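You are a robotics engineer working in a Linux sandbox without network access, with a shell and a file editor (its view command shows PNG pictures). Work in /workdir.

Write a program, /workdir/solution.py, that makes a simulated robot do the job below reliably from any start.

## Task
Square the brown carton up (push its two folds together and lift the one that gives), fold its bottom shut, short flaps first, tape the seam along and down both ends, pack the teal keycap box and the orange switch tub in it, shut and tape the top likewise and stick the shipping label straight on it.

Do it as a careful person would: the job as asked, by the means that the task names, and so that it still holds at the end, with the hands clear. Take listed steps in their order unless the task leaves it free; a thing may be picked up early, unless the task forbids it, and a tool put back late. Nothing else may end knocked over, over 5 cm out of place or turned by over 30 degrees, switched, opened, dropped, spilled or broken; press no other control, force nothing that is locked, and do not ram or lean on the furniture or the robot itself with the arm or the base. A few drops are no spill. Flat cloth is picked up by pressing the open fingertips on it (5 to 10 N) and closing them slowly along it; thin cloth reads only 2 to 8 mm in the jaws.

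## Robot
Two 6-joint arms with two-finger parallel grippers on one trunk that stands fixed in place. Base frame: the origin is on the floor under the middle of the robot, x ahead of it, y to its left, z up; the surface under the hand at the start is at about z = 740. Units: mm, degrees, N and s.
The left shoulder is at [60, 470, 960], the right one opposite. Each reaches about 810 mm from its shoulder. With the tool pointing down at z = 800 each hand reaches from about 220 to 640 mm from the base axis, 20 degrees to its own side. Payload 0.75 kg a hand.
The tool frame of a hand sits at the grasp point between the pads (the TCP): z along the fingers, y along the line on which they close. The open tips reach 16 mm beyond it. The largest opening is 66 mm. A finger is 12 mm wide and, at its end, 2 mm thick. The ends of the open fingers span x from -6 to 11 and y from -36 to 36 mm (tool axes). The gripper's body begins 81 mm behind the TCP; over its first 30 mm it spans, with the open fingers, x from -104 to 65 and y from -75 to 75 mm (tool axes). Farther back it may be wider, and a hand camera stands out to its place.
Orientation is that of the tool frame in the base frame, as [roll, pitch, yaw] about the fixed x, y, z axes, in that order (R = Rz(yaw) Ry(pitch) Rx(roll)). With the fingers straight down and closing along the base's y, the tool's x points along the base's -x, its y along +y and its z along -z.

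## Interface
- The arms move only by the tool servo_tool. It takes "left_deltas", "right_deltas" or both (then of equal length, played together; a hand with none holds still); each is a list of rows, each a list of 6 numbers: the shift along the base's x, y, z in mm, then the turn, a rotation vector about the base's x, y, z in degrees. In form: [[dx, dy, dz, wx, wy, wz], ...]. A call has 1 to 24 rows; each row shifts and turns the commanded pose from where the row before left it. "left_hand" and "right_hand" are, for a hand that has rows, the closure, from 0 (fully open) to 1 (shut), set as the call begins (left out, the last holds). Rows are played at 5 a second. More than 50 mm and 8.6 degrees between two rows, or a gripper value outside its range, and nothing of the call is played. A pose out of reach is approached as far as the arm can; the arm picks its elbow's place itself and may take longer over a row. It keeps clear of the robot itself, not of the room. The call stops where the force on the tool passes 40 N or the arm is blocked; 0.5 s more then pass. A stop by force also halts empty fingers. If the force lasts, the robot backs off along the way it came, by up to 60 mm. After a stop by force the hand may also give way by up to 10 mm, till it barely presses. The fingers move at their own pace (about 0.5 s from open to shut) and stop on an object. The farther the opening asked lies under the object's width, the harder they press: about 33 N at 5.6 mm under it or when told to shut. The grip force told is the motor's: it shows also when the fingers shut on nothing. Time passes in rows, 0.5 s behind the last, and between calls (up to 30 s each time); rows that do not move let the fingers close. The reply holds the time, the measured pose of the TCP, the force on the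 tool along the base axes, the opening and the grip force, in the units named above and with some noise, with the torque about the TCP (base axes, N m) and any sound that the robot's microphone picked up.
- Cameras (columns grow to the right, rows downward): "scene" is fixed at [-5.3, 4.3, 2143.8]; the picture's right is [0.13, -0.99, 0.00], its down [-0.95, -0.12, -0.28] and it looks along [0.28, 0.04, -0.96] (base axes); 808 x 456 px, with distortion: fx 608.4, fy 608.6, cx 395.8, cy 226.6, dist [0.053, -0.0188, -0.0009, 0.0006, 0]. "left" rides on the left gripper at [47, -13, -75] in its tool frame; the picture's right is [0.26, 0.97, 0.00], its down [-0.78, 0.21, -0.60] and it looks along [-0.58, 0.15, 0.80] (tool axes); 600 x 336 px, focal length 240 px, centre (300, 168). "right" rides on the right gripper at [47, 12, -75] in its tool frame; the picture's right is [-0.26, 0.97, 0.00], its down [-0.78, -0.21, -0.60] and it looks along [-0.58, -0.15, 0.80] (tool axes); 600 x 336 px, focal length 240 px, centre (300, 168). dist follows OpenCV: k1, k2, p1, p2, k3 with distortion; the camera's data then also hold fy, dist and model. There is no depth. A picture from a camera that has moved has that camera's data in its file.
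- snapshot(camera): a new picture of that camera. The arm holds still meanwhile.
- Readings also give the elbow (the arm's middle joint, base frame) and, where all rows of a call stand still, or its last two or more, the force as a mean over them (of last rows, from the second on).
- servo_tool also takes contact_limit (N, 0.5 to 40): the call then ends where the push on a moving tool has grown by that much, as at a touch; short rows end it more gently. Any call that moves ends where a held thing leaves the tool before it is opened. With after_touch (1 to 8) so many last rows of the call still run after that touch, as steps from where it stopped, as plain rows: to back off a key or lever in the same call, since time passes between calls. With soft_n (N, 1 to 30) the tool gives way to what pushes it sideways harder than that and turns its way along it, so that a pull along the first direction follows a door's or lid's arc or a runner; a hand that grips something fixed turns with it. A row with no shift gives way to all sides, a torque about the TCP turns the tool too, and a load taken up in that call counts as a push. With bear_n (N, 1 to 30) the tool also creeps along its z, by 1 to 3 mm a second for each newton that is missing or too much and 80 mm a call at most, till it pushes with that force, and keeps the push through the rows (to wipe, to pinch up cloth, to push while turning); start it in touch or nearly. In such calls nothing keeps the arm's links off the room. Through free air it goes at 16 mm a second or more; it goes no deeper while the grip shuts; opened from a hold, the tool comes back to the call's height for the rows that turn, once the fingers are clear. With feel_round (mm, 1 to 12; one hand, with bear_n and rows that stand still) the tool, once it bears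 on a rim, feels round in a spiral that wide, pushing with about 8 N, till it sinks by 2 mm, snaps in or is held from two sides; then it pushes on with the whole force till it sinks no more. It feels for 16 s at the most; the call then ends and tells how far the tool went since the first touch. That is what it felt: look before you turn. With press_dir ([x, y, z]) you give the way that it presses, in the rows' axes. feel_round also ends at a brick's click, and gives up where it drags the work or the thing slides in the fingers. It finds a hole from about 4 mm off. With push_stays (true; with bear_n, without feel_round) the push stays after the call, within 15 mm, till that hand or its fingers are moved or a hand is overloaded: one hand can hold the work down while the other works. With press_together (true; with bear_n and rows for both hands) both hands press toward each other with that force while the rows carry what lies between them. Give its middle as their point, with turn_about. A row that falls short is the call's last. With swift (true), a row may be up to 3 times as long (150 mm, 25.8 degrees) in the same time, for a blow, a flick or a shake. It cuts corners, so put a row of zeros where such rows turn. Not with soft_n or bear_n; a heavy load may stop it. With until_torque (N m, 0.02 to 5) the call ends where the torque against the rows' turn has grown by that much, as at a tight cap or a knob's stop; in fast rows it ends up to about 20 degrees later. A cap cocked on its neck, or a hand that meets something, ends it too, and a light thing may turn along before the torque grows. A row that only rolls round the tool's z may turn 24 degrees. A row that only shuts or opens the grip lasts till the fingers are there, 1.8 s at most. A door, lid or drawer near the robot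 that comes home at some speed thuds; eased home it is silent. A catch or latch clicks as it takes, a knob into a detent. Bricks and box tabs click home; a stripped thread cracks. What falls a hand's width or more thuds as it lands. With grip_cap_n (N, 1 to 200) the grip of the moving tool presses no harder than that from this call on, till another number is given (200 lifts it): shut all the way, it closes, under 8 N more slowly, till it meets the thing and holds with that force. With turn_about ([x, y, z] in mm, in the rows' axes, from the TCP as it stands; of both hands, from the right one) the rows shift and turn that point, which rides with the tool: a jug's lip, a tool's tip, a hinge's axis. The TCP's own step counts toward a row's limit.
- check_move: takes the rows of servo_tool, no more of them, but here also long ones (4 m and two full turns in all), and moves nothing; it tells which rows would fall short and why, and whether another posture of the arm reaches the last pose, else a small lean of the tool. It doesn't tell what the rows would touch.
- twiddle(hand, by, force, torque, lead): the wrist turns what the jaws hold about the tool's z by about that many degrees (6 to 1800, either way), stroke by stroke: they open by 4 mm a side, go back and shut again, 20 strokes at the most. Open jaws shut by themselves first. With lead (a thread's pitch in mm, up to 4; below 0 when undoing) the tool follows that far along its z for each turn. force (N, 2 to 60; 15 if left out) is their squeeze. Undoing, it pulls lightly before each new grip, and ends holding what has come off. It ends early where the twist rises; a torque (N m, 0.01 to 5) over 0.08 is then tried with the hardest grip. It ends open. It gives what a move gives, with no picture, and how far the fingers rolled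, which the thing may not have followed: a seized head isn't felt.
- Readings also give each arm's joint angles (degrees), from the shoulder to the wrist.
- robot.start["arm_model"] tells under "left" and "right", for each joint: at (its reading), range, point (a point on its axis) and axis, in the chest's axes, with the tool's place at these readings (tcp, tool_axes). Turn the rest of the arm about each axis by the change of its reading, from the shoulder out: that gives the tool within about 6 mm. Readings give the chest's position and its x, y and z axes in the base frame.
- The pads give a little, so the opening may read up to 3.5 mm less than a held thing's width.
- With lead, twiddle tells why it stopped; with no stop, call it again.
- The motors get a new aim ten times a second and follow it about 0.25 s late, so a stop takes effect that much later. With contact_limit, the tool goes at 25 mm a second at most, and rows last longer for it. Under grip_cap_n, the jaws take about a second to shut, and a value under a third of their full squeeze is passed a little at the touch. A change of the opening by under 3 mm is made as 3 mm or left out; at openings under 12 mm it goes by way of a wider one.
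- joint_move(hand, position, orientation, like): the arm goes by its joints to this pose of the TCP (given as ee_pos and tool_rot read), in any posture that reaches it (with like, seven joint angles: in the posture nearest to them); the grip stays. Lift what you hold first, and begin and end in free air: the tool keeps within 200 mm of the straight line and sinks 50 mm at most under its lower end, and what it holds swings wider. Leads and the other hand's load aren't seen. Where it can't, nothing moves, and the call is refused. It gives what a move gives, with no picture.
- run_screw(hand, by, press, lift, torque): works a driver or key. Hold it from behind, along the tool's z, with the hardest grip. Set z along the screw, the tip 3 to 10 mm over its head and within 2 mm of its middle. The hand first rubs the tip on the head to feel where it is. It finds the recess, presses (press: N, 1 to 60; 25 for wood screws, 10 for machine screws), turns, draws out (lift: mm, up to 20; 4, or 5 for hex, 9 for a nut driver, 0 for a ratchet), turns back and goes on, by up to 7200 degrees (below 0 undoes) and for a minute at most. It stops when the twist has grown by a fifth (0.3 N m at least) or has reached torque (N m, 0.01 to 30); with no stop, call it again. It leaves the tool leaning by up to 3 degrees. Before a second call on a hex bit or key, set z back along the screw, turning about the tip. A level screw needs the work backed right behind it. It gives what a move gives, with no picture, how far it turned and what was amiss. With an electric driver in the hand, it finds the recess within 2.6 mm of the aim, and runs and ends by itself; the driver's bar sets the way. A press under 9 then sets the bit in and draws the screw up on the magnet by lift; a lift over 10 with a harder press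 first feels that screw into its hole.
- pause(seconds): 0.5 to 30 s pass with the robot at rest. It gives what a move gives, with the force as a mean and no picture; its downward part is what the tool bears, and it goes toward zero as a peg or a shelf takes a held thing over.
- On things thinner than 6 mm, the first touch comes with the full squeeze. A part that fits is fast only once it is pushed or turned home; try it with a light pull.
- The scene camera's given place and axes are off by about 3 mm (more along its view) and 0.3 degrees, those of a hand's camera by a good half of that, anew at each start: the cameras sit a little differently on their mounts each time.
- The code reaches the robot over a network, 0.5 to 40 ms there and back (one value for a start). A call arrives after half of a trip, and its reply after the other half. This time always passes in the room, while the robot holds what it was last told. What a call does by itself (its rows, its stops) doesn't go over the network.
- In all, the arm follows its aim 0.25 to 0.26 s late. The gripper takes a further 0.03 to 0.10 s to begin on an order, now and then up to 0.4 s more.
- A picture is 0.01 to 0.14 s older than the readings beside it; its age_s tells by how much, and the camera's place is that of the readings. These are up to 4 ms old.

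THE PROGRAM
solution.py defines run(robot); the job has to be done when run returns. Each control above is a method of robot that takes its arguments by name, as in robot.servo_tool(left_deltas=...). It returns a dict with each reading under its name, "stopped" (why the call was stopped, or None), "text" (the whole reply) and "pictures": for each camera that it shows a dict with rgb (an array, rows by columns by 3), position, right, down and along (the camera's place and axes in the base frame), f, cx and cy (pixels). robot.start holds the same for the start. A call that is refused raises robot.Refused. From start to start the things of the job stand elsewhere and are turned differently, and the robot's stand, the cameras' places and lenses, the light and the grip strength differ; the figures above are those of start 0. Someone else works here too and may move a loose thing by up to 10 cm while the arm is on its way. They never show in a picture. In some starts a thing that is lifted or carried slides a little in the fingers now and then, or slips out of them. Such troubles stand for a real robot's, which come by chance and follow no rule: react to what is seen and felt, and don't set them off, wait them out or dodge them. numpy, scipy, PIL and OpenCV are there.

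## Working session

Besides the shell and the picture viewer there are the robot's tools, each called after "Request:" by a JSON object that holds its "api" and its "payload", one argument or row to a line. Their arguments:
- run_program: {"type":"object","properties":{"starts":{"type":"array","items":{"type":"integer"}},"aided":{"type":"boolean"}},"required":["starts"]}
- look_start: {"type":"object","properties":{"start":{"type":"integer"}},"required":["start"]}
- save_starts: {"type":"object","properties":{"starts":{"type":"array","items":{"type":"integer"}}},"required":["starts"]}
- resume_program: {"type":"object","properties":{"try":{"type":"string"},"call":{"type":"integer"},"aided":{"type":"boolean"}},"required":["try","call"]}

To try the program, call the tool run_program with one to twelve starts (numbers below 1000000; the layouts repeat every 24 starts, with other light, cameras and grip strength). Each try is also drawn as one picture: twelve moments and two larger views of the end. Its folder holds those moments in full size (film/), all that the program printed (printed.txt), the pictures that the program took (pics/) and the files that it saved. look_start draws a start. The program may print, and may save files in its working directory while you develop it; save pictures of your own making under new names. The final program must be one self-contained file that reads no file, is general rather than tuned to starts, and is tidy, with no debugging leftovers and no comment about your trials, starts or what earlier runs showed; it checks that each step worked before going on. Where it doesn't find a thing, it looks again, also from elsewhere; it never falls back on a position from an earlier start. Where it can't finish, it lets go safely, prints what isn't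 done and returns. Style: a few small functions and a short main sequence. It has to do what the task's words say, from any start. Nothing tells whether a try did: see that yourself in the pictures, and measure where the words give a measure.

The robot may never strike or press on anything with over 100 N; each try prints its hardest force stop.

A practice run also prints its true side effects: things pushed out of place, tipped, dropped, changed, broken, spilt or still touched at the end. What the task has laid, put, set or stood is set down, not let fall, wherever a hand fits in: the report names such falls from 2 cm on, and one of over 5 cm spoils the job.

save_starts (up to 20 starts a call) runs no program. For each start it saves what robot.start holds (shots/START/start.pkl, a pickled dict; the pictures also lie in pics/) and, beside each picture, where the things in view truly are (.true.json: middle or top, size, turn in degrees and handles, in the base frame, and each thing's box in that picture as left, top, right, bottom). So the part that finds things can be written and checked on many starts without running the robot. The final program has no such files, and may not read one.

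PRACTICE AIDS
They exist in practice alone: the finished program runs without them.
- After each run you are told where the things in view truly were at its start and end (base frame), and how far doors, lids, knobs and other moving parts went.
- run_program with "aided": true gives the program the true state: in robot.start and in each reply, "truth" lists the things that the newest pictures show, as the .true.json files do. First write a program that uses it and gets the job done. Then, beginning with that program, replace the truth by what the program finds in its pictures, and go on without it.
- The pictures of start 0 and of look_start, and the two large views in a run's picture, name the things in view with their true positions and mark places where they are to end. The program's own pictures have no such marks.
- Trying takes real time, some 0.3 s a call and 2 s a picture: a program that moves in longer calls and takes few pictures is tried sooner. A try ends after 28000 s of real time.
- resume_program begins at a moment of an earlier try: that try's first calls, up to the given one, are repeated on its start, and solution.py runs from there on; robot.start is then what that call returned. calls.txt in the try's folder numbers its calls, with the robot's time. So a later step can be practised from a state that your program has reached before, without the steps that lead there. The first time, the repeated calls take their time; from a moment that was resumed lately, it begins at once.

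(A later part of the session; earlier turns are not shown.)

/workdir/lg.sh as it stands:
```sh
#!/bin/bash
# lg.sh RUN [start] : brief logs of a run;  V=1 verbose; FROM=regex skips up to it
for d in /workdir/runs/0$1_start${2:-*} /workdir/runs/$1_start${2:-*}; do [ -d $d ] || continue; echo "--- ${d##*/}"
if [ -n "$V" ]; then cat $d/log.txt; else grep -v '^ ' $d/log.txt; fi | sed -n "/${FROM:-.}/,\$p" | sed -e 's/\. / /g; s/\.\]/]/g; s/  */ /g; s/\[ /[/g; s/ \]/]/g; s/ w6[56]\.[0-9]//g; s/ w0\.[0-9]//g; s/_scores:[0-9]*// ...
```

Request:
{"api": "run_program", "payload": {
  "starts": [48,49,50,66,52,54,55,56,57,58,59,60],
  "aided": true
}}

```text
start 48: the program ran to its end; ended at 1122 s after 681 calls; force stops 0; side effects: none; picture: runs/105_start48/film.png
truly, at the start (base frame, mm): teal keycap box middle [318.0, -242.0, 756.0], turned 125.0 degrees; brown carton inside top [330.0, 211.0, 818.0], turned -69.0 degrees; orange switch tub middle [425.0, -81.0, 771.0], turned -147.0 degrees; shipping label middle [541.0, -128.0, 815.0], turned -92.0 degrees; brown carton left wall middle [357.0, 254.0, 748.0], turned to 2.0 degrees (shut 90.0, open 0.0); brown carton left bottom flap middle [282.0, 225.0, 748.0], turned to 0.0 degrees (shut 90.0, open 0.0); brown carton front bottom flap middle [289.0, 196.0, 742.0], turned to 0.0 degrees (shut 90.0, open 0.0); brown carton left top flap middle [431.0, 282.0, 748.0], turned to 0.0 degrees (shut 90.0, open 0.0); brown carton front top flap middle [446.0, 255.0, 742.0], turned to 0.0 degrees (shut 90.0, open 0.0); brown carton back wall middle [420.0, 85.0, 751.0], turned to 178.0 degrees (shut 90.0, open 0.0); brown carton back bottom flap middle [342.0, 56.0, 751.0], turned to 0.0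 degrees (shut 90.0, open 0.0); brown carton back top flap middle [499.0, 115.0, 751.0], turned to 0.0 degrees (shut 90.0, open 0.0); brown carton right bottom flap middle [356.0, 29.0, 744.0], turned to -0.0 degrees (shut 90.0, open 0.0); blue tape gun middle [443.0, 502.0, 769.0], turned 17.0 degrees; carton leaflet middle [741.0, 226.0, 873.0], turned -94.0 degrees; label feeder middle [574.0, -129.0, 777.0], turned -92.0 degrees
truly, at the end (base frame, mm): brown carton middle [337.0, 56.0, 861.0], turned -131.0 degrees; teal keycap box middle [287.0, -301.0, 756.0], turned 124.0 degrees; brown carton inside top [395.0, 6.0, 901.0], turned -131.0 degrees; orange switch tub middle [461.0, -334.0, 767.0], turned -89.0 degrees; shipping label middle [541.0, -128.0, 815.0], turned -92.0 degrees; sticker roll middle [316.0, -500.0, 752.0], turned 90.0 degrees; blue tape gun middle [509.0, 518.0, 769.0], turned 159.0 degrees; teal t-shirt middle [500.0, -755.0, 742.0], its own corners (two of the hem, then the upper outer ends) [[231.0, -586.0, 742.0], [250.0, -950.0, 743.0], [641.0, -1022.0, 743.0], [612.0, -474.0, 743.0]], the middle of its top edge [724.0, -743.0, 742.0], 100% lying open
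truly, parts that move: brown carton left wall turns from 90 (shut) to 0 (open) degrees: 2 at the start, 2 to 91.8 on the way, 88 at the end; brown carton left bottom flap turns from 90 (shut) to 0 (open) degrees: 0 at the start, 0 to 108.9 on the way, 88.8 at the end; brown carton front bottom flap turns from 90 (shut) to 0 (open) degrees: 0 at the start, -4.3 to 90.3 on the way, 53 at the end; brown carton left top flap turns from 90 (shut) to 0 (open) degrees: 0 at the start, 0 to 0.5 on the way, 0.3 at the end; brown carton front top flap turns from 90 (shut) to 0 (open) degrees: 0 at the start, -2.4 to 3.2 on the way, -0.4 at the end; brown carton back wall turns from 90 (shut) to 0 (open) degrees: 178 at the start, 88.2 to 178 on the way, 92.6 at the end; brown carton back bottom flap turns from 90 (shut) to 0 (open) degrees: 0 at the start, -0.5 to 90.3 on the way, 52.9 at the end; brown carton back top flap turns from 90 (shut) to 0 (open) degrees: 0 at the start, -3 to 1.9 on the way, 1.6 at the end
the long flaps do not press shut: trying again
the left arm does not reach [ 282. -145. 1117.]: trying again
the long flaps do not press shut: trying again
a move fell short: stopped in row 12 (left hand): the held thing left the tool: trying again

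start 49: the program ran to its end; ended at 1305 s after 788 calls; force stops 0; side effects: none; picture: runs/105_start49/film.png
truly, at the start (base frame, mm): teal keycap box middle [372.0, -166.0, 756.0], turned 71.0 degrees; brown carton inside top [343.0, 175.0, 818.0], turned -52.0 degrees; orange switch tub middle [308.0, -17.0, 771.0], turned 157.0 degrees; shipping label middle [561.0, -129.0, 815.0], turned -72.0 degrees; brown carton back bottom flap middle [400.0, 30.0, 751.0], turned to 0.0 degrees (shut 90.0, open 0.0); brown carton left wall middle [355.0, 224.0, 748.0], turned to 2.0 degrees (shut 90.0, open 0.0); brown carton left bottom flap middle [293.0, 174.0, 748.0], turned to 0.0 degrees (shut 90.0, open 0.0); brown carton left top flap middle [418.0, 273.0, 748.0], turned to 0.0 degrees (shut 90.0, open 0.0); brown carton front bottom flap middle [308.0, 148.0, 742.0], turned to 0.0 degrees (shut 90.0, open 0.0); brown carton front top flap middle [440.0, 252.0, 742.0], turned to 0.0 degrees (shut 90.0, open 0.0); brown carton back wall middle [466.0, 82.0, 751.0], turned to 178.0 degrees (shut 90.0, open 0.0); brown carton back top flap middle [532.0, 133.0, 751.0], turned to -0.1 degrees (shut 90.0, open 0.0); label feeder middle [592.0, -118.0, 777.0], turned -72.0 degrees; blue tape gun middle [415.0, 515.0, 769.0], turned 5.0 degrees; carton leaflet middle [715.0, 292.0, 873.0], turned -90.0 degrees
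truly, at the end (base frame, mm): brown carton middle [297.0, 91.0, 787.0], turned 55.0 degrees; shipping label middle [333.0, 55.0, 835.0], turned -36.0 degrees; sticker roll middle [316.0, -500.0, 752.0], turned 90.0 degrees; blue tape gun middle [422.0, 520.0, 769.0], turned 16.0 degrees; teal t-shirt middle [500.0, -754.0, 742.0], its own corners (two of the hem, then the upper outer ends) [[231.0, -586.0, 742.0], [251.0, -950.0, 743.0], [642.0, -1022.0, 743.0], [613.0, -474.0, 743.0]], the middle of its top edge [724.0, -743.0, 742.0], 100% lying open; brown carton right top flap middle [400.0, 104.0, 829.0], turned to 89.9 degrees (shut 90.0, open 0.0); brown carton right wall middle [422.0, 136.0, 787.0], turned to 89.1 degrees (shut 90.0, open 0.0); brown carton front top flap middle [328.0, 69.0, 833.0], turned to 90.2 degrees (shut 90.0, open 0.0)
truly, parts that move: brown carton back bottom flap turns from 90 (shut) to 0 (open) degrees: 0 at the start, -0.6 to 90.3 on the way, 90 at the end; brown carton left wall turns from 90 (shut) to 0 (open) degrees: 2 at the start, 2 to 91.7 on the way, 89.1 at the end; brown carton left bottom flap turns from 90 (shut) to 0 (open) degrees: 0 at the start, 0 to 109.3 on the way, 89.7 at the end; brown carton left top flap turns from 90 (shut) to 0 (open) degrees: 0 at the start, 0 to 104.4 on the way, 89.9 at the end; brown carton front bottom flap turns from 90 (shut) to 0 (open) degrees: 0 at the start, -3.7 to 90.3 on the way, 90 at the end; brown carton front top flap turns from 90 (shut) to 0 (open) degrees: 0 at the start, -78.5 to 90.3 on the way, 90.2 at the end; brown carton back wall turns from 90 (shut) to 0 (open) degrees: 178 at the start, 88.3 to 178 on the way, 90.9 at the end; brown carton back top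 flap turns from 90 (shut) to 0 (open) degrees: -0.1 at the start, -76.8 to 90.3 on the way, 90.1 at the end

start 50: the program ran to its end; ended at 1073 s after 627 calls; force stops 0; side effects: none; picture: runs/105_start50/film.png
truly, at the start (base frame, mm): teal keycap box middle [480.0, 35.0, 756.0], turned -98.0 degrees; brown carton inside top [590.0, 319.0, 818.0], turned -174.0 degrees; orange switch tub middle [355.0, 76.0, 771.0], turned 87.0 degrees; shipping label middle [604.0, -105.0, 815.0], turned -90.0 degrees; brown carton back bottom flap middle [436.0, 347.0, 751.0], turned to 0.0 degrees (shut 90.0, open 0.0); brown carton back wall middle [445.0, 264.0, 751.0], turned to 178.0 degrees (shut 90.0, open 0.0); brown carton right wall middle [415.0, 260.0, 744.0], turned to 2.0 degrees (shut 90.0, open 0.0); brown carton right top flap middle [424.0, 181.0, 744.0], turned to -0.0 degrees (shut 90.0, open 0.0); brown carton back top flap middle [454.0, 180.0, 751.0], turned to 0.0 degrees (shut 90.0, open 0.0); label feeder middle [637.0, -105.0, 777.0], turned -90.0 degrees; blue tape gun middle [480.0, 489.0, 769.0], turned 10.0 degrees; brown carton front bottom flap middle [585.0, 363.0, 742.0], turned to 0.0 degrees (shut 90.0, open 0.0); brown carton left bottom flap middle [615.0, 363.0, 748.0], turned to 0.0 degrees (shut 90.0, open 0.0); brown carton left wall middle [624.0, 283.0, 748.0], turned to 2.0 degrees (shut 90.0, open 0.0); brown carton front top flap middle [603.0, 197.0, 742.0], turned to 0.0 degrees (shut 90.0, open 0.0); brown carton left top flap middle [633.0, 204.0, 748.0], turned to 0.0 degrees (shut 90.0, open 0.0)
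truly, at the end (base frame, mm): brown carton middle [413.0, -227.0, 875.0], turned 164.0 degrees; teal keycap box middle [421.0, -334.0, 756.0], turned 0.0 degrees; brown carton inside top [423.0, -194.0, 795.0], turned 164.0 degrees; orange switch tub middle [581.0, -348.0, 767.0], turned 174.0 degrees; shipping label middle [536.0, -83.0, 744.0], turned -90.0 degrees; brown carton front top flap middle [428.0, -176.0, 940.0], turned to -0.8 degrees (shut 90.0, open 0.0); brown carton right top flap middle [340.0, -91.0, 888.0], turned to 0.7 degrees (shut 90.0, open 0.0); brown carton right wall middle [326.0, -139.0, 826.0], turned to 88.7 degrees (shut 90.0, open 0.0)
truly, parts that move: brown carton back bottom flap turns from 90 (shut) to 0 (open) degrees: 0 at the start, -0.9 to 90.3 on the way, 50.6 at the end; brown carton back wall turns from 90 (shut) to 0 (open) degrees: 178 at the start, 88.3 to 178 on the way, 91.3 at the end; brown carton right wall turns from 90 (shut) to 0 (open) degrees: 2 at the start, 2 to 91.7 on the way, 88.7 at the end; brown carton right top flap turns from 90 (shut) to 0 (open) degrees: -0 at the start, -0.1 to 0.7 on the way, 0.7 at the end; brown carton back top flap turns from 90 (shut) to 0 (open) degrees: 0 at the start, -1.9 to 1.6 on the way, 0.9 at the end; brown carton front bottom flap turns from 90 (shut) to 0 (open) degrees: 0 at the start, -3.6 to 90.3 on the way, 51.7 at the end; brown carton left bottom flap turns from 90 (shut) to 0 (open) degrees: 0 at the start, 0 to 112.6 on the way, 88 at the end; brown carton left wall turns from 90 (shut) to 0 (open) degrees: 2 at the start, 2 to 91.7 on the way, 88.7 at the end
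the toppled switch tub does not stay in one place: trying again
a move fell short: row 4 (row 4: the arm would meet the other arm: trying again
the carton is not to be seen as it should be: trying again
the carton is not to be seen as it should be: trying again
the carton is not to be seen as it should be: trying again

start 66: the program ran to its end; ended at 1291 s after 798 calls; force stops 0; side effects: parcel label is still touched; picture: runs/105_start66/film.png
truly, at the start (base frame, mm): teal keycap box middle [400.0, -98.0, 756.0], turned 60.0 degrees; brown carton inside top [525.0, 336.0, 818.0], turned -169.0 degrees; orange switch tub middle [465.0, 99.0, 771.0], turned -159.0 degrees; shipping label middle [593.0, 57.0, 815.0], turned -125.0 degrees; brown carton back top flap middle [400.0, 187.0, 751.0], turned to 0.0 degrees (shut 90.0, open 0.0); brown carton back bottom flap middle [369.0, 352.0, 751.0], turned to 0.0 degrees (shut 90.0, open 0.0); brown carton back wall middle [385.0, 269.0, 751.0], turned to 178.0 degrees (shut 90.0, open 0.0); label feeder middle [620.0, 38.0, 777.0], turned -125.0 degrees; brown carton front bottom flap middle [516.0, 380.0, 742.0], turned to 0.0 degrees (shut 90.0, open 0.0); brown carton left bottom flap middle [547.0, 381.0, 748.0], turned to 0.0 degrees (shut 90.0, open 0.0); brown carton left wall middle [562.0, 303.0, 748.0], turned to 2.0 degrees (shut 90.0, open 0.0); brown carton front top flap middle [547.0, 215.0, 742.0], turned to 0.0 degrees (shut 90.0, open 0.0); brown carton left top flap middle [576.0, 224.0, 748.0], turned to 0.0 degrees (shut 90.0, open 0.0); blue tape gun middle [529.0, 584.0, 769.0], turned 17.0 degrees
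truly, at the end (base frame, mm): brown carton middle [333.0, 213.0, 787.0], turned 41.0 degrees; shipping label middle [322.0, 78.0, 1143.0], turned -45.0 degrees; brown carton right top flap middle [437.0, 201.0, 829.0], turned to 89.9 degrees (shut 90.0, open 0.0); brown carton front top flap middle [359.0, 184.0, 833.0], turned to 90.2 degrees (shut 90.0, open 0.0); brown carton left top flap middle [333.0, 112.0, 829.0], turned to 89.9 degrees (shut 90.0, open 0.0); brown carton back top flap middle [412.0, 128.0, 833.0], turned to 90.2 degrees (shut 90.0, open 0.0); brown carton right wall middle [466.0, 227.0, 787.0], turned to 88.7 degrees (shut 90.0, open 0.0); brown carton left wall middle [305.0, 86.0, 787.0], turned to 88.7 degrees (shut 90.0, open 0.0); brown carton back wall middle [437.0, 100.0, 787.0], turned to 91.3 degrees (shut 90.0, open 0.0)
truly, parts that move: brown carton back top flap turns from 90 (shut) to 0 (open) degrees: 0 at the start, -83.4 to 90.3 on the way, 90.2 at the end; brown carton back bottom flap turns from 90 (shut) to 0 (open) degrees: 0 at the start, -0.6 to 90.3 on the way, 90 at the end; brown carton back wall turns from 90 (shut) to 0 (open) degrees: 178 at the start, 89 to 178 on the way, 91.3 at the end; brown carton front bottom flap turns from 90 (shut) to 0 (open) degrees: 0 at the start, -5.8 to 90.3 on the way, 90 at the end; brown carton left bottom flap turns from 90 (shut) to 0 (open) degrees: 0 at the start, 0 to 109.3 on the way, 89.7 at the end; brown carton left wall turns from 90 (shut) to 0 (open) degrees: 2 at the start, 2 to 91 on the way, 88.7 at the end; brown carton front top flap turns from 90 (shut) to 0 (open) degrees: 0 at the start, -79.1 to 90.3 on the way, 90.2 at the end; brown carton left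 top flap turns from 90 (shut) to 0 (open) degrees: 0 at the start, 0 to 112 on the way, 89.9 at the end
the right hand cannot get to where it is needed: trying again
the right hand cannot get to where it is needed: trying again
the right hand cannot get to where it is needed: trying again
the right hand cannot get to where it is needed: trying again

start 52: the program ran to its end; ended at 1250 s after 773 calls; force stops 0; side effects: none; picture: runs/105_start52/film.png
truly, at the start (base frame, mm): teal keycap box middle [411.0, -232.0, 756.0], turned -144.0 degrees; brown carton inside top [414.0, 258.0, 818.0], turned -54.0 degrees; orange switch tub middle [457.0, -50.0, 771.0], turned 177.0 degrees; shipping label middle [634.0, -122.0, 815.0], turned -101.0 degrees; brown carton left top flap middle [493.0, 353.0, 748.0], turned to 0.0 degrees (shut 90.0, open 0.0); brown carton left wall middle [428.0, 306.0, 748.0], turned to 2.0 degrees (shut 90.0, open 0.0); brown carton front top flap middle [513.0, 331.0, 742.0], turned to 0.0 degrees (shut 90.0, open 0.0); brown carton left bottom flap middle [363.0, 259.0, 748.0], turned to 0.0 degrees (shut 90.0, open 0.0); brown carton front bottom flap middle [378.0, 232.0, 742.0], turned to 0.0 degrees (shut 90.0, open 0.0); blue tape gun middle [504.0, 537.0, 769.0], turned 11.0 degrees; brown carton back wall middle [534.0, 160.0, 751.0], turned to 178.0 degrees (shut 90.0, open 0.0); brown carton back top flap middle [602.0, 209.0, 751.0], turned to 0.0 degrees (shut 90.0, open 0.0); brown carton back bottom flap middle [466.0, 111.0, 751.0], turned to 0.0 degrees (shut 90.0, open 0.0); brown carton right wall middle [552.0, 135.0, 744.0], turned to 2.0 degrees (shut 90.0, open 0.0); brown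 carton right bottom flap middle [487.0, 89.0, 744.0], turned to -0.0 degrees (shut 90.0, open 0.0)
truly, at the end (base frame, mm): brown carton middle [337.0, 89.0, 787.0], turned 44.0 degrees; shipping label middle [370.0, 46.0, 835.0], turned -49.0 degrees; sticker roll middle [416.0, -500.0, 752.0], turned 90.0 degrees; blue tape gun middle [508.0, 540.0, 769.0], turned 17.0 degrees; brown carton front top flap middle [363.0, 61.0, 833.0], turned to 90.2 degrees (shut 90.0, open 0.0); brown carton right top flap middle [441.0, 81.0, 829.0], turned to 89.9 degrees (shut 90.0, open 0.0); teal t-shirt middle [600.0, -755.0, 742.0], its own corners (two of the hem, then the upper outer ends) [[331.0, -586.0, 742.0], [350.0, -950.0, 743.0], [741.0, -1022.0, 743.0], [712.0, -474.0, 743.0]], the middle of its top edge [824.0, -743.0, 742.0], 100% lying open; brown carton right wall middle [468.0, 108.0, 787.0], turned to 88.7 degrees (shut 90.0, open 0.0)
truly, parts that move: brown carton left top flap turns from 90 (shut) to 0 (open) degrees: 0 at the start, 0 to 107.1 on the way, 89.9 at the end; brown carton left wall turns from 90 (shut) to 0 (open) degrees: 2 at the start, 2 to 92.2 on the way, 88.7 at the end; brown carton front top flap turns from 90 (shut) to 0 (open) degrees: 0 at the start, -81.4 to 90.3 on the way, 90.2 at the end; brown carton left bottom flap turns from 90 (shut) to 0 (open) degrees: 0 at the start, 0 to 110 on the way, 89.7 at the end; brown carton front bottom flap turns from 90 (shut) to 0 (open) degrees: 0 at the start, -6.9 to 90.3 on the way, 90 at the end; brown carton back wall turns from 90 (shut) to 0 (open) degrees: 178 at the start, 87.8 to 178 on the way, 91.3 at the end; brown carton back top flap turns from 90 (shut) to 0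 (open) degrees: 0 at the start, -74.8 to 90.3 on the way, 90.1 at the end; brown carton back bottom flap turns from 90 (shut) to 0 (open) degrees: 0 at the start, -0.6 to 90.3 on the way, 90 at the end

start 54: the program ran to its end; ended at 1371 s after 839 calls; force stops 0; side effects: none; picture: runs/105_start54/film.png
truly, at the start (base frame, mm): teal keycap box middle [399.0, -127.0, 756.0], turned -76.0 degrees; brown carton inside top [302.0, 359.0, 818.0], turned -73.0 degrees; orange switch tub middle [393.0, 6.0, 771.0], turned -75.0 degrees; shipping label middle [556.0, 65.0, 815.0], turned -102.0 degrees; brown carton right bottom flap middle [317.0, 175.0, 744.0], turned to -0.0 degrees (shut 90.0, open 0.0); brown carton left wall middle [330.0, 399.0, 748.0], turned to 2.0 degrees (shut 90.0, open 0.0); brown carton left top flap middle [407.0, 423.0, 748.0], turned to 0.0 degrees (shut 90.0, open 0.0); brown carton back bottom flap middle [304.0, 203.0, 751.0], turned to 0.0 degrees (shut 90.0, open 0.0); brown carton right wall middle [393.0, 199.0, 744.0], turned to 2.0 degrees (shut 90.0, open 0.0); brown carton left bottom flap middle [254.0, 376.0, 748.0], turned to 0.0 degrees (shut 90.0, open 0.0); brown carton back wall middle [384.0, 228.0, 751.0], turned to 178.0 degrees (shut 90.0, open 0.0); brown carton front top flap middle [419.0, 396.0, 742.0], turned to 0.0 degrees (shut 90.0, open 0.0); label feeder middle [589.0, 58.0, 777.0], turned -102.0 degrees; brown carton front bottom flap middle [259.0, 346.0, 742.0], turned to 0.0 degrees (shut 90.0, open 0.0); blue tape gun middle [419.0, 613.0, 769.0], turned 11.0 degrees; brown carton back top flap middle [464.0, 253.0, 751.0], turned to 0.0 degrees (shut 90.0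, open 0.0)
truly, at the end (base frame, mm): brown carton middle [283.0, 166.0, 787.0], turned 39.0 degrees; shipping label middle [346.0, 85.0, 835.0], turned -50.0 degrees; sticker roll middle [316.0, -400.0, 752.0], turned 90.0 degrees; teal t-shirt middle [500.0, -655.0, 742.0], its own corners (two of the hem, then the upper outer ends) [[231.0, -486.0, 742.0], [250.0, -850.0, 743.0], [641.0, -922.0, 743.0], [612.0, -374.0, 743.0]], the middle of its top edge [724.0, -643.0, 742.0], 100% lying open; blue tape gun middle [426.0, 616.0, 769.0], turned 11.0 degrees; brown carton right top flap middle [386.0, 150.0, 829.0], turned to 89.8 degrees (shut 90.0, open 0.0); brown carton front top flap middle [307.0, 136.0, 833.0], turned to 90.2 degrees (shut 90.0, open 0.0); brown carton right wall middle [415.0, 175.0, 787.0], turned to 88.6 degrees (shut 90.0, open 0.0); badge tub middle [296.0, -905.0, 760.0], turned -90.0 degrees; brown carton back top flap middle [358.0, 78.0, 833.0], turned to 90.1 degrees (shut 90.0, open 0.0); brown carton left top flap middle [278.0, 65.0, 829.0], turned to 89.8 degrees (shut 90.0, open 0.0)
truly, parts that move: brown carton right bottom flap turns from 90 (shut) to 0 (open) degrees: -0 at the start, -0.2 to 101.4 on the way, 89.7 at the end; brown carton left wall turns from 90 (shut) to 0 (open) degrees: 2 at the start, 2 to 91.3 on the way, 88.6 at the end; brown carton left top flap turns from 90 (shut) to 0 (open) degrees: 0 at the start, 0 to 107.4 on the way, 89.8 at the end; brown carton back bottom flap turns from 90 (shut) to 0 (open) degrees: 0 at the start, -0.6 to 90.3 on the way, 89.8 at the end; brown carton right wall turns from 90 (shut) to 0 (open) degrees: 2 at the start, 2 to 91.3 on the way, 88.6 at the end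; brown carton left bottom flap turns from 90 (shut) to 0 (open) degrees: 0 at the start, 0 to 111.7 on the way, 89.7 at the end; brown carton back wall turns from 90 (shut) to 0 (open) degrees: 178 at the start, 88.7 to 178 on the way, 91.4 at the end; brown carton front top flap turns from 90 (shut) to 0 (open) degrees: 0 at the start, -82.2 to 90.3 on the way, 90.2 at the end
a flap is stuck: trying again
a move fell short: stopped in row 8 (right hand): the held thing left the tool: trying again

start 55: the program ran to its end; ended at 1219 s after 758 calls; force stops 0; side effects: none; picture: runs/105_start55/film.png
truly, at the start (base frame, mm): teal keycap box middle [325.0, -173.0, 756.0], turned 81.0 degrees; brown carton inside top [406.0, 270.0, 818.0], turned -90.0 degrees; orange switch tub middle [390.0, -36.0, 771.0], turned -117.0 degrees; shipping label middle [554.0, -105.0, 815.0], turned -90.0 degrees; brown carton right bottom flap middle [366.0, 90.0, 744.0], turned to -0.0 degrees (shut 90.0, open 0.0); brown carton back bottom flap middle [362.0, 120.0, 751.0], turned to 0.0 degrees (shut 90.0, open 0.0); brown carton back wall middle [446.0, 120.0, 751.0], turned to 178.0 degrees (shut 90.0, open 0.0); brown carton left bottom flap middle [366.0, 300.0, 748.0], turned to 0.0 degrees (shut 90.0, open 0.0); brown carton front bottom flap middle [362.0, 270.0, 742.0], turned to 0.0 degrees (shut 90.0, open 0.0); brown carton left wall middle [446.0, 300.0, 748.0], turned to 2.0 degrees (shut 90.0, open 0.0); label feeder middle [587.0, -105.0, 777.0], turned -90.0 degrees; brown carton back top flap middle [530.0, 120.0, 751.0], turned to 0.0 degrees (shut 90.0, open 0.0); brown carton left top flap middle [526.0, 300.0, 748.0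], turned to 0.0 degrees (shut 90.0, open 0.0); blue tape gun middle [430.0, 489.0, 769.0], turned 10.0 degrees; brown carton front top flap middle [530.0, 270.0, 742.0], turned to 0.0 degrees (shut 90.0, open 0.0)
truly, at the end (base frame, mm): brown carton middle [334.0, 99.0, 787.0], turned 45.0 degrees; shipping label middle [401.0, 23.0, 835.0], turned -41.0 degrees; sticker roll middle [366.0, -500.0, 752.0], turned 90.0 degrees; blue tape gun middle [434.0, 496.0, 769.0], turned 14.0 degrees; teal t-shirt middle [550.0, -755.0, 742.0], its own corners (two of the hem, then the upper outer ends) [[281.0, -586.0, 742.0], [300.0, -950.0, 743.0], [691.0, -1022.0, 743.0], [662.0, -474.0, 743.0]], the middle of its top edge [774.0, -743.0, 742.0], 100% lying open; brown carton front top flap middle [361.0, 72.0, 833.0], turned to 90.2 degrees (shut 90.0, open 0.0); brown carton right top flap middle [439.0, 94.0, 829.0], turned to 89.9 degrees (shut 90.0, open 0.0)
truly, parts that move: brown carton right bottom flap turns from 90 (shut) to 0 (open) degrees: -0 at the start, -0 to 115.5 on the way, 89.7 at the end; brown carton back bottom flap turns from 90 (shut) to 0 (open) degrees: 0 at the start, -0.8 to 90.3 on the way, 90 at the end; brown carton back wall turns from 90 (shut) to 0 (open) degrees: 178 at the start, 88.4 to 178 on the way, 91.3 at the end; brown carton left bottom flap turns from 90 (shut) to 0 (open) degrees: 0 at the start, 0 to 110.4 on the way, 89.7 at the end; brown carton front bottom flap turns from 90 (shut) to 0 (open) degrees: 0 at the start, -4 to 90.3 on the way, 90 at the end; brown carton left wall turns from 90 (shut) to 0 (open) degrees: 2 at the start, 2 to 91.6 on the way, 88.7 at the end; brown carton back top flap turns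 from 90 (shut) to 0 (open) degrees: 0 at the start, -78.5 to 90.3 on the way, 90.2 at the end; brown carton left top flap turns from 90 (shut) to 0 (open) degrees: 0 at the start, 0 to 108.1 on the way, 89.9 at the end

start 56: the program ran to its end; ended at 1249 s after 765 calls; force stops 0; side effects: none; picture: runs/105_start56/film.png
truly, at the start (base frame, mm): brown carton middle [399.0, 152.0, 742.0], turned 14.0 degrees; teal keycap box middle [301.0, -158.0, 756.0], turned 91.0 degrees; brown carton inside top [409.0, 113.0, 818.0], turned 14.0 degrees; orange switch tub middle [465.0, -48.0, 771.0], turned -63.0 degrees; shipping label middle [580.0, -97.0, 815.0], turned -91.0 degrees; brown carton left wall middle [370.0, 145.0, 748.0], turned to 2.0 degrees (shut 90.0, open 0.0); brown carton left top flap middle [351.0, 222.0, 748.0], turned to 0.0 degrees (shut 90.0, open 0.0); brown carton left bottom flap middle [389.0, 67.0, 748.0], turned to 0.0 degrees (shut 90.0, open 0.0); brown carton front top flap middle [380.0, 233.0, 742.0], turned to 0.0 degrees (shut 90.0, open 0.0); brown carton front bottom flap middle [419.0, 70.0, 742.0], turned to 0.0 degrees (shut 90.0, open 0.0); brown carton back wall middle [545.0, 187.0, 751.0], turned to 178.0 degrees (shut 90.0, open 0.0); label feeder middle [613.0, -97.0, 777.0], turned -91.0 degrees; brown carton back top flap middle [525.0, 269.0, 751.0], turned to 0.0 degrees (shut 90.0, open 0.0); brown carton back bottom flap middle [565.0, 106.0, 751.0], turned to 0.0 degrees (shut 90.0, open 0.0); sticker roll middle [366.0, -450.0, 752.0], turned 90.0 degrees
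truly, at the end (base frame, mm): brown carton middle [335.0, 82.0, 787.0], turned 43.0 degrees; shipping label middle [405.0, 3.0, 835.0], turned -47.0 degrees; sticker roll middle [366.0, -450.0, 752.0], turned 90.0 degrees; blue tape gun middle [543.0, 526.0, 769.0], turned 27.0 degrees; teal t-shirt middle [550.0, -705.0, 742.0], its own corners (two of the hem, then the upper outer ends) [[281.0, -536.0, 742.0], [300.0, -900.0, 743.0], [691.0, -972.0, 743.0], [662.0, -424.0, 743.0]], the middle of its top edge [774.0, -693.0, 742.0], 100% lying open; brown carton front top flap middle [362.0, 54.0, 833.0], turned to 90.2 degrees (shut 90.0, open 0.0); brown carton right top flap middle [439.0, 73.0, 829.0], turned to 89.9 degrees (shut 90.0, open 0.0)
truly, parts that move: brown carton left wall turns from 90 (shut) to 0 (open) degrees: 2 at the start, 2 to 91.6 on the way, 89 at the end; brown carton left top flap turns from 90 (shut) to 0 (open) degrees: 0 at the start, 0 to 109.5 on the way, 89.9 at the end; brown carton left bottom flap turns from 90 (shut) to 0 (open) degrees: 0 at the start, 0 to 109.1 on the way, 89.7 at the end; brown carton front top flap turns from 90 (shut) to 0 (open) degrees: 0 at the start, -79.4 to 90.3 on the way, 90.2 at the end; brown carton front bottom flap turns from 90 (shut) to 0 (open) degrees: 0 at the start, -5.7 to 90.3 on the way, 90 at the end; brown carton back wall turns from 90 (shut) to 0 (open) degrees: 178 at the start, 88.4 to 178 on the way, 91 at the end; brown carton back top flap turns from 90 (shut) to 0 (open) degrees: 0 at the start, -79.8 to 90.3 on the way, 90.2 at the end; brown carton back bottom flap turns from 90 (shut) to 0 (open) degrees: 0 at the start, -0.6 to 90.3 on the way, 90 at the end

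start 57: the program ran to its end; ended at 1357 s after 855 calls; force stops 0; side effects: none; picture: runs/105_start57/film.png
truly, at the start (base frame, mm): teal keycap box middle [364.0, -174.0, 756.0], turned 49.0 degrees; brown carton inside top [472.0, 249.0, 818.0], turned -95.0 degrees; orange switch tub middle [513.0, -202.0, 771.0], turned -179.0 degrees; shipping label middle [604.0, -105.0, 815.0], turned -90.0 degrees; brown carton left bottom flap middle [434.0, 282.0, 748.0], turned to 0.0 degrees (shut 90.0, open 0.0); brown carton front bottom flap middle [428.0, 252.0, 742.0], turned to 0.0 degrees (shut 90.0, open 0.0); sticker roll middle [416.0, -500.0, 752.0], turned 90.0 degrees; brown carton back bottom flap middle [415.0, 103.0, 751.0], turned to 0.0 degrees (shut 90.0, open 0.0); brown carton left wall middle [514.0, 275.0, 748.0], turned to 2.0 degrees (shut 90.0, open 0.0); brown carton back wall middle [499.0, 96.0, 751.0], turned to 178.0 degrees (shut 90.0, open 0.0); teal t-shirt middle [600.0, -754.0, 742.0], its own corners (two of the hem, then the upper outer ends) [[331.0, -586.0, 742.0], [351.0, -950.0, 743.0], [742.0, -1022.0, 743.0], [713.0, -473.0, 743.0]], the middle of its top edge [824.0, -742.0, 742.0], 100% lying open; brown carton left top flap middle [593.0, 269.0, 748.0], turned to 0.0 degrees (shut 90.0, open 0.0); brown carton front top flap middle [595.0, 238.0, 742.0], turned to 0.0 degrees (shut 90.0, open 0.0); brown carton back top flap middle [582.0, 89.0, 751.0], turned to 0.0 degrees (shut 90.0, open 0.0); blue tape gun middle [480.0, 489.0, 769.0], turned 10.0 degrees; badge tub middle [396.0, -1005.0, 760.0], turned -90.0 degrees
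truly, at the end (base frame, mm): brown carton middle [342.0, 90.0, 787.0], turned 43.0 degrees; shipping label middle [409.0, 10.0, 835.0], turned -45.0 degrees; sticker roll middle [416.0, -500.0, 752.0], turned 90.0 degrees; blue tape gun middle [486.0, 489.0, 769.0], turned 13.0 degrees; brown carton front top flap middle [368.0, 63.0, 833.0], turned to 90.2 degrees (shut 90.0, open 0.0); brown carton right top flap middle [446.0, 82.0, 829.0], turned to 89.9 degrees (shut 90.0, open 0.0)
truly, parts that move: brown carton left bottom flap turns from 90 (shut) to 0 (open) degrees: 0 at the start, 0 to 113.1 on the way, 89.7 at the end; brown carton front bottom flap turns from 90 (shut) to 0 (open) degrees: 0 at the start, -4.1 to 90.3 on the way, 90 at the end; brown carton back bottom flap turns from 90 (shut) to 0 (open) degrees: 0 at the start, -0.9 to 90.3 on the way, 90 at the end; brown carton left wall turns from 90 (shut) to 0 (open) degrees: 2 at the start, 2 to 92.5 on the way, 89 at the end; brown carton back wall turns from 90 (shut) to 0 (open) degrees: 178 at the start, 87.5 to 178 on the way, 91 at the end; brown carton left top flap turns from 90 (shut) to 0 (open) degrees: 0 at the start, 0 to 104.7 on the way, 89.9 at the end; brown carton front top flap turns from 90 (shut) to 0 (open) degrees: 0 at the start, -82.3 to 90.3 on the way, 90.2 at the end; brown carton back top flap turns from 90 (shut) to 0 (open) degrees: 0 at the start, -73.6 to 90.3 on the way, 90.2 at the end
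the left arm does not reach [ 291. -123. 1115.]: trying again
a flap is stuck: trying again

start 58: the program ran to its end; ended at 1380 s after 822 calls; force stops 0; side effects: none; picture: runs/105_start58/film.png
truly, at the start (base frame, mm): brown carton middle [450.0, 317.0, 742.0], turned 8.0 degrees; teal keycap box middle [337.0, -155.0, 756.0], turned -174.0 degrees; brown carton inside top [455.0, 278.0, 818.0], turned 8.0 degrees; orange switch tub middle [354.0, 70.0, 771.0], turned -106.0 degrees; shipping label middle [569.0, 70.0, 815.0], turned -71.0 degrees; brown carton left top flap middle [409.0, 392.0, 748.0], turned to 0.0 degrees (shut 90.0, open 0.0); brown carton left wall middle [420.0, 313.0, 748.0], turned to 2.0 degrees (shut 90.0, open 0.0); brown carton front top flap middle [439.0, 400.0, 742.0], turned to 0.1 degrees (shut 90.0, open 0.0); brown carton left bottom flap middle [431.0, 233.0, 748.0], turned to 0.0 degrees (shut 90.0, open 0.0); brown carton front bottom flap middle [461.0, 234.0, 742.0], turned to 0.0 degrees (shut 90.0, open 0.0); blue tape gun middle [467.0, 555.0, 769.0], turned 3.0 degrees; label feeder middle [600.0, 81.0, 777.0], turned -71.0 degrees; brown carton back top flap middle [587.0, 420.0, 751.0], turned to 0.0 degrees (shut 90.0, open 0.0); brown carton back wall middle [599.0, 337.0, 751.0], turned to 178.0 degrees (shut 90.0, open 0.0); brown carton back bottom flap middle [610.0, 254.0, 751.0], turned to 0.0 degrees (shut 90.0, open 0.0)
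truly, at the end (base frame, mm): brown carton middle [321.0, 87.0, 787.0], turned 46.0 degrees; shipping label middle [388.0, 12.0, 835.0], turned -42.0 degrees; sticker roll middle [366.0, -450.0, 752.0], turned 90.0 degrees; blue tape gun middle [474.0, 553.0, 769.0], turned -4.0 degrees; teal t-shirt middle [550.0, -704.0, 742.0], its own corners (two of the hem, then the upper outer ends) [[281.0, -536.0, 742.0], [301.0, -900.0, 743.0], [692.0, -972.0, 743.0], [663.0, -424.0, 743.0]], the middle of its top edge [774.0, -693.0, 742.0], 100% lying open; brown carton right top flap middle [425.0, 84.0, 829.0], turned to 89.9 degrees (shut 90.0, open 0.0); brown carton front top flap middle [348.0, 60.0, 833.0], turned to 90.2 degrees (shut 90.0, open 0.0)
truly, parts that move: brown carton left top flap turns from 90 (shut) to 0 (open) degrees: 0 at the start, 0 to 108.8 on the way, 89.9 at the end; brown carton left wall turns from 90 (shut) to 0 (open) degrees: 2 at the start, 2 to 91.1 on the way, 88.9 at the end; brown carton front top flap turns from 90 (shut) to 0 (open) degrees: 0.1 at the start, -81.5 to 90.3 on the way, 90.2 at the end; brown carton left bottom flap turns from 90 (shut) to 0 (open) degrees: 0 at the start, 0 to 108.5 on the way, 89.7 at the end; brown carton front bottom flap turns from 90 (shut) to 0 (open) degrees: 0 at the start, -5 to 90.3 on the way, 90 at the end; brown carton back top flap turns from 90 (shut) to 0 (open) degrees: 0 at the start, -79.2 to 90.3 on the way, 90.2 at the end; brown carton back wall turns from 90 (shut) to 0 (open) degrees: 178 at the start, 88.9 to 178 on the way, 91.1 at the end; brown carton back bottom flap turns from 90 (shut) to 0 (open) degrees: 0 at the start, -0.5 to 90.3 on the way, 89.9 at the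 end

start 59: the program ran to its end; ended at 2148 s after 1316 calls; force stops 0; side effects: none; picture: runs/105_start59/film.png
truly, at the start (base frame, mm): teal keycap box middle [320.0, -137.0, 756.0], turned -95.0 degrees; brown carton inside top [339.0, 173.0, 818.0], turned -59.0 degrees; orange switch tub middle [428.0, -144.0, 771.0], turned 175.0 degrees; shipping label middle [555.0, -90.0, 815.0], turned -74.0 degrees; brown carton left bottom flap middle [289.0, 179.0, 748.0], turned to 0.0 degrees (shut 90.0, open 0.0); brown carton front bottom flap middle [301.0, 151.0, 742.0], turned to 0.0 degrees (shut 90.0, open 0.0); brown carton left wall middle [357.0, 220.0, 748.0], turned to 2.0 degrees (shut 90.0, open 0.0); brown carton back bottom flap middle [377.0, 22.0, 751.0], turned to 0.0 degrees (shut 90.0, open 0.0); brown carton left top flap middle [426.0, 260.0, 748.0], turned to 0.0 degrees (shut 90.0, open 0.0); brown carton back wall middle [449.0, 65.0, 751.0], turned to 178.0 degrees (shut 90.0, open 0.0); brown carton front top flap middle [445.0, 236.0, 742.0], turned to 0.0 degrees (shut 90.0, open 0.0); brown carton back top flap middle [521.0, 108.0, 751.0], turned to 0.0 degrees (shut 90.0, open 0.0); label feeder middle [587.0, -81.0, 777.0], turned -74.0 degrees
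truly, at the end (base frame, mm): brown carton middle [331.0, 94.0, 787.0], turned 44.0 degrees; shipping label middle [366.0, 54.0, 835.0], turned -47.0 degrees; sticker roll middle [366.0, -500.0, 752.0], turned 90.0 degrees; blue tape gun middle [444.0, 515.0, 769.0], turned 13.0 degrees; teal t-shirt middle [550.0, -754.0, 742.0], its own corners (two of the hem, then the upper outer ends) [[281.0, -586.0, 742.0], [301.0, -950.0, 743.0], [692.0, -1022.0, 743.0], [663.0, -474.0, 743.0]], the middle of its top edge [774.0, -743.0, 742.0], 100% lying open; brown carton front top flap middle [358.0, 66.0, 833.0], turned to 90.2 degrees (shut 90.0, open 0.0); brown carton right top flap middle [436.0, 87.0, 829.0], turned to 89.9 degrees (shut 90.0, open 0.0)
truly, parts that move: brown carton left bottom flap turns from 90 (shut) to 0 (open) degrees: 0 at the start, 0 to 109 on the way, 89.7 at the end; brown carton front bottom flap turns from 90 (shut) to 0 (open) degrees: 0 at the start, -4 to 90.3 on the way, 90 at the end; brown carton left wall turns from 90 (shut) to 0 (open) degrees: 2 at the start, 2 to 91.8 on the way, 88.8 at the end; brown carton back bottom flap turns from 90 (shut) to 0 (open) degrees: 0 at the start, -0.6 to 90.3 on the way, 89.9 at the end; brown carton left top flap turns from 90 (shut) to 0 (open) degrees: 0 at the start, 0 to 105.4 on the way, 89.9 at the end; brown carton back wall turns from 90 (shut) to 0 (open) degrees: 178 at the start, 88.2 to 178 on the way, 91.2 at the end; brown carton front top flap turns from 90 (shut) to 0 (open) degrees: 0 at the start, -77.9 to 90.3 on the way, 90.2 at the end; brown carton back top flap turns from 90 (shut) to 0 (open) degrees: 0 at the start, -75.7 to 90.3 on the way, 90.1 at the end
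the tape gun does not go back to its place: trying again
the tape gun does not go back to its place: trying again
the tape gun does not go back to its place: trying again

start 60: the program ran to its end; ended at 1271 s after 788 calls; force stops 0; side effects: none; picture: runs/105_start60/film.png
truly, at the start (base frame, mm): teal keycap box middle [316.0, -106.0, 756.0], turned 72.0 degrees; brown carton inside top [409.0, 263.0, 818.0], turned -78.0 degrees; orange switch tub middle [435.0, -69.0, 771.0], turned 76.0 degrees; shipping label middle [601.0, -49.0, 815.0], turned -109.0 degrees; brown carton left wall middle [441.0, 301.0, 748.0], turned to 2.0 degrees (shut 90.0, open 0.0); brown carton left top flap middle [520.0, 317.0, 748.0], turned to 0.0 degrees (shut 90.0, open 0.0); brown carton left bottom flap middle [363.0, 284.0, 748.0], turned to 0.0 degrees (shut 90.0, open 0.0); blue tape gun middle [514.0, 509.0, 769.0], turned -2.0 degrees; brown carton front top flap middle [530.0, 288.0, 742.0], turned to 0.0 degrees (shut 90.0, open 0.0); brown carton front bottom flap middle [365.0, 254.0, 742.0], turned to 0.0 degrees (shut 90.0, open 0.0); brown carton back bottom flap middle [396.0, 107.0, 751.0], turned to 0.0 degrees (shut 90.0, open 0.0); brown carton back wall middle [478.0, 124.0, 751.0], turned to 178.0 degrees (shut 90.0, open 0.0); brown carton back top flap middle [560.0, 141.0, 751.0], turned to 0.0 degrees (shut 90.0, open 0.0); carton leaflet middle [816.0, 257.0, 873.0], turned -86.0 degrees; label feeder middle [632.0, -60.0, 777.0], turned -109.0 degrees
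truly, at the end (base frame, mm): brown carton middle [328.0, 89.0, 787.0], turned 42.0 degrees; shipping label middle [358.0, 50.0, 835.0], turned -48.0 degrees; sticker roll middle [366.0, -450.0, 752.0], turned 90.0 degrees; blue tape gun middle [518.0, 510.0, 769.0], turned -4.0 degrees; teal t-shirt middle [550.0, -705.0, 742.0], its own corners (two of the hem, then the upper outer ends) [[281.0, -536.0, 742.0], [300.0, -900.0, 743.0], [691.0, -972.0, 743.0], [662.0, -424.0, 743.0]], the middle of its top edge [774.0, -693.0, 742.0], 100% lying open; brown carton front top flap middle [354.0, 60.0, 833.0], turned to 90.2 degrees (shut 90.0, open 0.0); brown carton right top flap middle [432.0, 78.0, 829.0], turned to 89.9 degrees (shut 90.0, open 0.0)
truly, parts that move: brown carton left wall turns from 90 (shut) to 0 (open) degrees: 2 at the start, 2 to 91.3 on the way, 88.8 at the end; brown carton left top flap turns from 90 (shut) to 0 (open) degrees: 0 at the start, 0 to 106 on the way, 89.9 at the end; brown carton left bottom flap turns from 90 (shut) to 0 (open) degrees: 0 at the start, 0 to 110.1 on the way, 89.7 at the end; brown carton front top flap turns from 90 (shut) to 0 (open) degrees: 0 at the start, -80.4 to 90.3 on the way, 90.2 at the end; brown carton front bottom flap turns from 90 (shut) to 0 (open) degrees: 0 at the start, -6.3 to 90.3 on the way, 90 at the end; brown carton back bottom flap turns from 90 (shut) to 0 (open) degrees: 0 at the start, -0.8 to 90.3 on the way, 90 at the end; brown carton back wall turns from 90 (shut) to 0 (open) degrees: 178 at the start, 88.7 to 178 on the way, 91.2 at the end; brown carton back top flap turns from 90 (shut) to 0 (open) degrees: 0 at the start, -75.1 to 90.3 on the way, 90.1 at the end
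```

```bash
cd /workdir; ./lg.sh 105 48 | grep -v "find \(upended\|overturned\)\|^site\|can rise" | sed -n '7,$p' | cut -c1-150
```

```text
find label m0.88 q0.55 [537 -125] -1 err [-3.2 2.3] 0.6 gauge [1.2 14.9 -1.5] res [9.6 6.7 2.3 48.4 2.1]
== survey call 69 t 117 cpu 30 grip 0.2 MB 319
find switch tub m0.72 q0.29 [423 -79] -6 err [1.4 1.9] 0.0
find switch tub m0.51 q0.25 [423 -80] -11 err [2 2.7] 0.0
still switch tub 1.0
find keycap box m0.62 q0.23 [316 -242] -55 err [-7.8 0.1] 0.9
MOVED teal keycap box ([318.0, -242.0, 756.0], 86) [306.0, -285.0, 756.0] #89 topple:2607 [array([-6, 691, 288], dtype=int32), array([-27, 39, 60], dt
find keycap box m0.42 q0.17 [303 -291] -56 err [-8.6 -1.9] 1.7
still keycap box 51.0
find keycap box m0.50 q0.23 [304 -291] -56 err [-9 -2.4] 2.0
find keycap box m0.60 q0.21 [294 -278] -57 err [6.8 -1.1] 1.1
find keycap box m0.59 q0.20 [294 -279] -57 err [5.9 -0.6] 1.2
TOPPLED [([287.0, -301.0, 756.0], 0), ([402.0, -80.0, 767.0], 89)]
find keycap box m0.41 q0.23 [281 -350] -148 err [-48.5 28.9] 89.0
find toppled keycap box m0.38 q0.26 [266 -370] 31
find keycap box m0.43 q0.29 [274 -354] -148 err [-48.7 37.3] 89.4
find toppled keycap box m0.40 q0.12 [520 -533] 28
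find keycap box m0.43 q0.35 [286 -299] -55 err [-8.7 -2] 2.0
find toppled keycap box m0.41 q0.12 [523 -534] 26
find switch tub m0.35 q0.05 [417 -500] 0 err [311.8 288.5] 0.0
find toppled switch tub m0.38 q0.27 [303 -329] 119
find switch tub m0.35 q0.02 [204 -435] -4 err [401.4 84.4] 0.0
find toppled switch tub m0.60 q0.32 [398 -75] 148
find toppled switch tub m0.81 q0.23 [401 -79] 142
find toppled switch tub m0.63 q0.17 [360 -48] -38
still toppled switch tub 51.0
find toppled switch tub m0.84 q0.24 [400 -79] 143
find toppled switch tub m0.61 q0.19 [360 -48] -39
still toppled switch tub 51.0
find toppled switch tub m0.72 q0.23 [400 -79] 141
== clear_table call 183 t 245 cpu 46 grip 27.5 MB 319
find flat carton m0.89 q0.28 [393 158] -69 err [1.3 -7.2] 3.3
slide clearance 29.0 6 7 [393 160 -69] [363 85 -100]
find flat carton m0.88 q0.29 [360 82] -101 err [5.7 -6.3] 1.0
fold miss [1.9 1.1] span 371.1
fold miss [2.4 1.3] span 362.2
fold miss [-1.3 -0.1] span 372.4
fold miss [-1 0.9] span 361.9
fold miss [-0.6 1] span 360.7
gain 12.3
carton #242 P58 q0.29 [392 156 -107 5 45 -2 -1 3] 
lying err [-10 -4 -1] 5.200000000000003
== square_up call 243 t 332 cpu 53 grip 27.5 MB 319
carton #259 P61 q0.30 [380 154 73 5 46 -1 1 1] true [388 158 71 5 44 -2 -0 0]
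== stand_up call 260 t 368 cpu 55 grip 27.5 MB 319
carton #281 P64 q0.33 [381 168 72 2 83 -1 50 0] true [390 172 70 3 82 -1 49 -0]
carton #302 P67 q0.33 [381 168 72 3 66 0 85 -1] true [390 172 70 2 64 -1 86 -0]
carton #314 P70 q0.32 [383 52 27 5 67 1 70 0] true [387 55 25 3 64 -0 69 -0]
carton #353 P73 q0.35 [382 50 20 3 88 51 86 46] true [386 53 18 0 88 52 87 46]
== fold_flaps call 354 t 506 cpu 67 grip 27.6 MB 319
carton #365 P76 q0.31 [392 35 48 1 83 51 84 47] 
find tape gun m0.69 q0.27 [465 488] 70 err [3.5 -18.2] 54.6
find tape gun m0.69 q0.28 [466 487] 70 err [3.6 -18.7] 54.7
find tape gun m0.70 q0.43 [438 504] 17 err [-18.3 5] 1.9
find tape gun m0.75 q0.42 [439 506] 16 err [-17.4 6.2] 1.3
find tape gun m0.42 q0.35 [438 506] 16 err [-18.1 6.5] 1.1
still tape gun 1.0
gun q0.43 [-4.4 4.6 -6.4 -0.4 -7.2 0] true [5.4 -1.6 -4.5] roller err [3.2 -4.7 -4.3]
carton #416 P92 q0.13 [392 32 46 0 90 90 90 90] true [396 36 47 1 90 90 90 90]
find tape gun m0.81 q0.41 [503 516] 158 err [19.5 9.9] 1.3
TROUBLE tape_seam the long flaps do not press shut #431 [('run_tape', 2134), ('hold_flaps', 2047)]
carton #441 P97 q0.30 [389 16 48 2 83 52 84 54] 
find tape gun m0.81 q0.41 [502 516] 158 err [19.8 9.8] 1.1
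find tape gun m0.74 q0.43 [502 517] 159 err [20.5 9.2] 1.9
find tape gun m0.41 q0.37 [501 517] 159 err [21.4 9.2] 1.8
still tape gun 1.0
gun q0.43 [-4.3 4.2 -5.4 0.3 -3.8 0.3] true [2.4 -1.1 -3.5] roller err [3.3 -5 -2.4]
carton #482 P109 q0.18 [398 6 48 0 90 90 90 90] true [395 19 47 2 90 90 90 90]
[77.7 49.5 11.2 -25.7 84.9 28.7]
find tape gun m0.81 q0.41 [502 516] 158 err [19.8 10] 1.3
TROUBLE tape_seam the left arm does not reach [282 -145 1117] #497 [('run_tape', 2135), ('tape_near_end', 2106)]
carton #507 P114 q0.32 [389 -1 47 6 87 53 87 55] 
carton #518 P117 q0.32 [391 35 48 0 82 52 84 54] true [396 38 46 0 87 52 87 52]
find tape gun m0.80 q0.41 [503 517] 158 err [19.8 9.2] 1.5
find tape gun m0.75 q0.43 [501 518] 159 err [21.4 8.7] 2.1
find tape gun m0.42 q0.37 [501 518] 159 err [22 9.1] 2.1
still tape gun 1.0
gun q0.44 [-4.9 4.6 -5.6 0.1 -7.3 -0.3] true [5.5 -0.9 -3.4] roller err [4.5 -3.7 -3.6]
carton #557 P129 q0.12 [394 34 48 0 90 90 90 90] true [398 38 48 1 90 90 90 90]
find tape gun m0.81 q0.41 [501 517] 158 err [19.4 9.1] 0.8
TROUBLE tape_seam the long flaps do not press shut #572 [('run_tape', 2134), ('hold_flaps', 2047)]
carton #582 P134 q0.30 [392 20 49 3 80 52 85 54] 
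find tape gun m0.81 q0.42 [501 516] 158 err [19.3 9.3] 1.0
find tape gun m0.74 q0.43 [501 518] 158 err [20.2 8.5] 1.1
find tape gun m0.40 q0.37 [500 517] 158 err [21 9.1] 1.5
still tape gun 1.0
find tape gun m0.80 q0.41 [502 525] 156 err [19.6 10.9] 1.3
TROUBLE tape_seam a move fell short: stopped in row 12 (left hand): the held thing left the tool #610 [('fetch_gun', 1992), ('raise_gun', 1945)]
carton #620 P144 q0.31 [392 20 49 2 80 52 85 55] 
find tape gun m0.80 q0.40 [503 525] 156 err [19.4 10.7] 1.5
find tape gun m0.76 q0.43 [502 526] 157 err [20.3 9.7] 2.3
find tape gun m0.41 q0.37 [502 526] 157 err [20.9 9.8] 2.1
still tape gun 1.0
gun q0.43 [-3.9 4.8 -5.2 0 -2.9 -0.3] true [1.4 -1.2 -4.2] roller err [3.1 -3.9 -4.1]
carton #659 P156 q0.13 [390 19 49 0 90 90 90 90] true [396 22 49 2 90 90 90 90]
find tape gun m0.81 q0.41 [501 516] 158 err [19.9 10.6] 1.3
TROUBLE tape_seam the long flaps do not press shut #674 [('run_tape', 2134), ('hold_flaps', 2047)]
TROUBLE run the long flaps do not press shut #678 [('run_tape', 2134), ('hold_flaps', 2047)]
```

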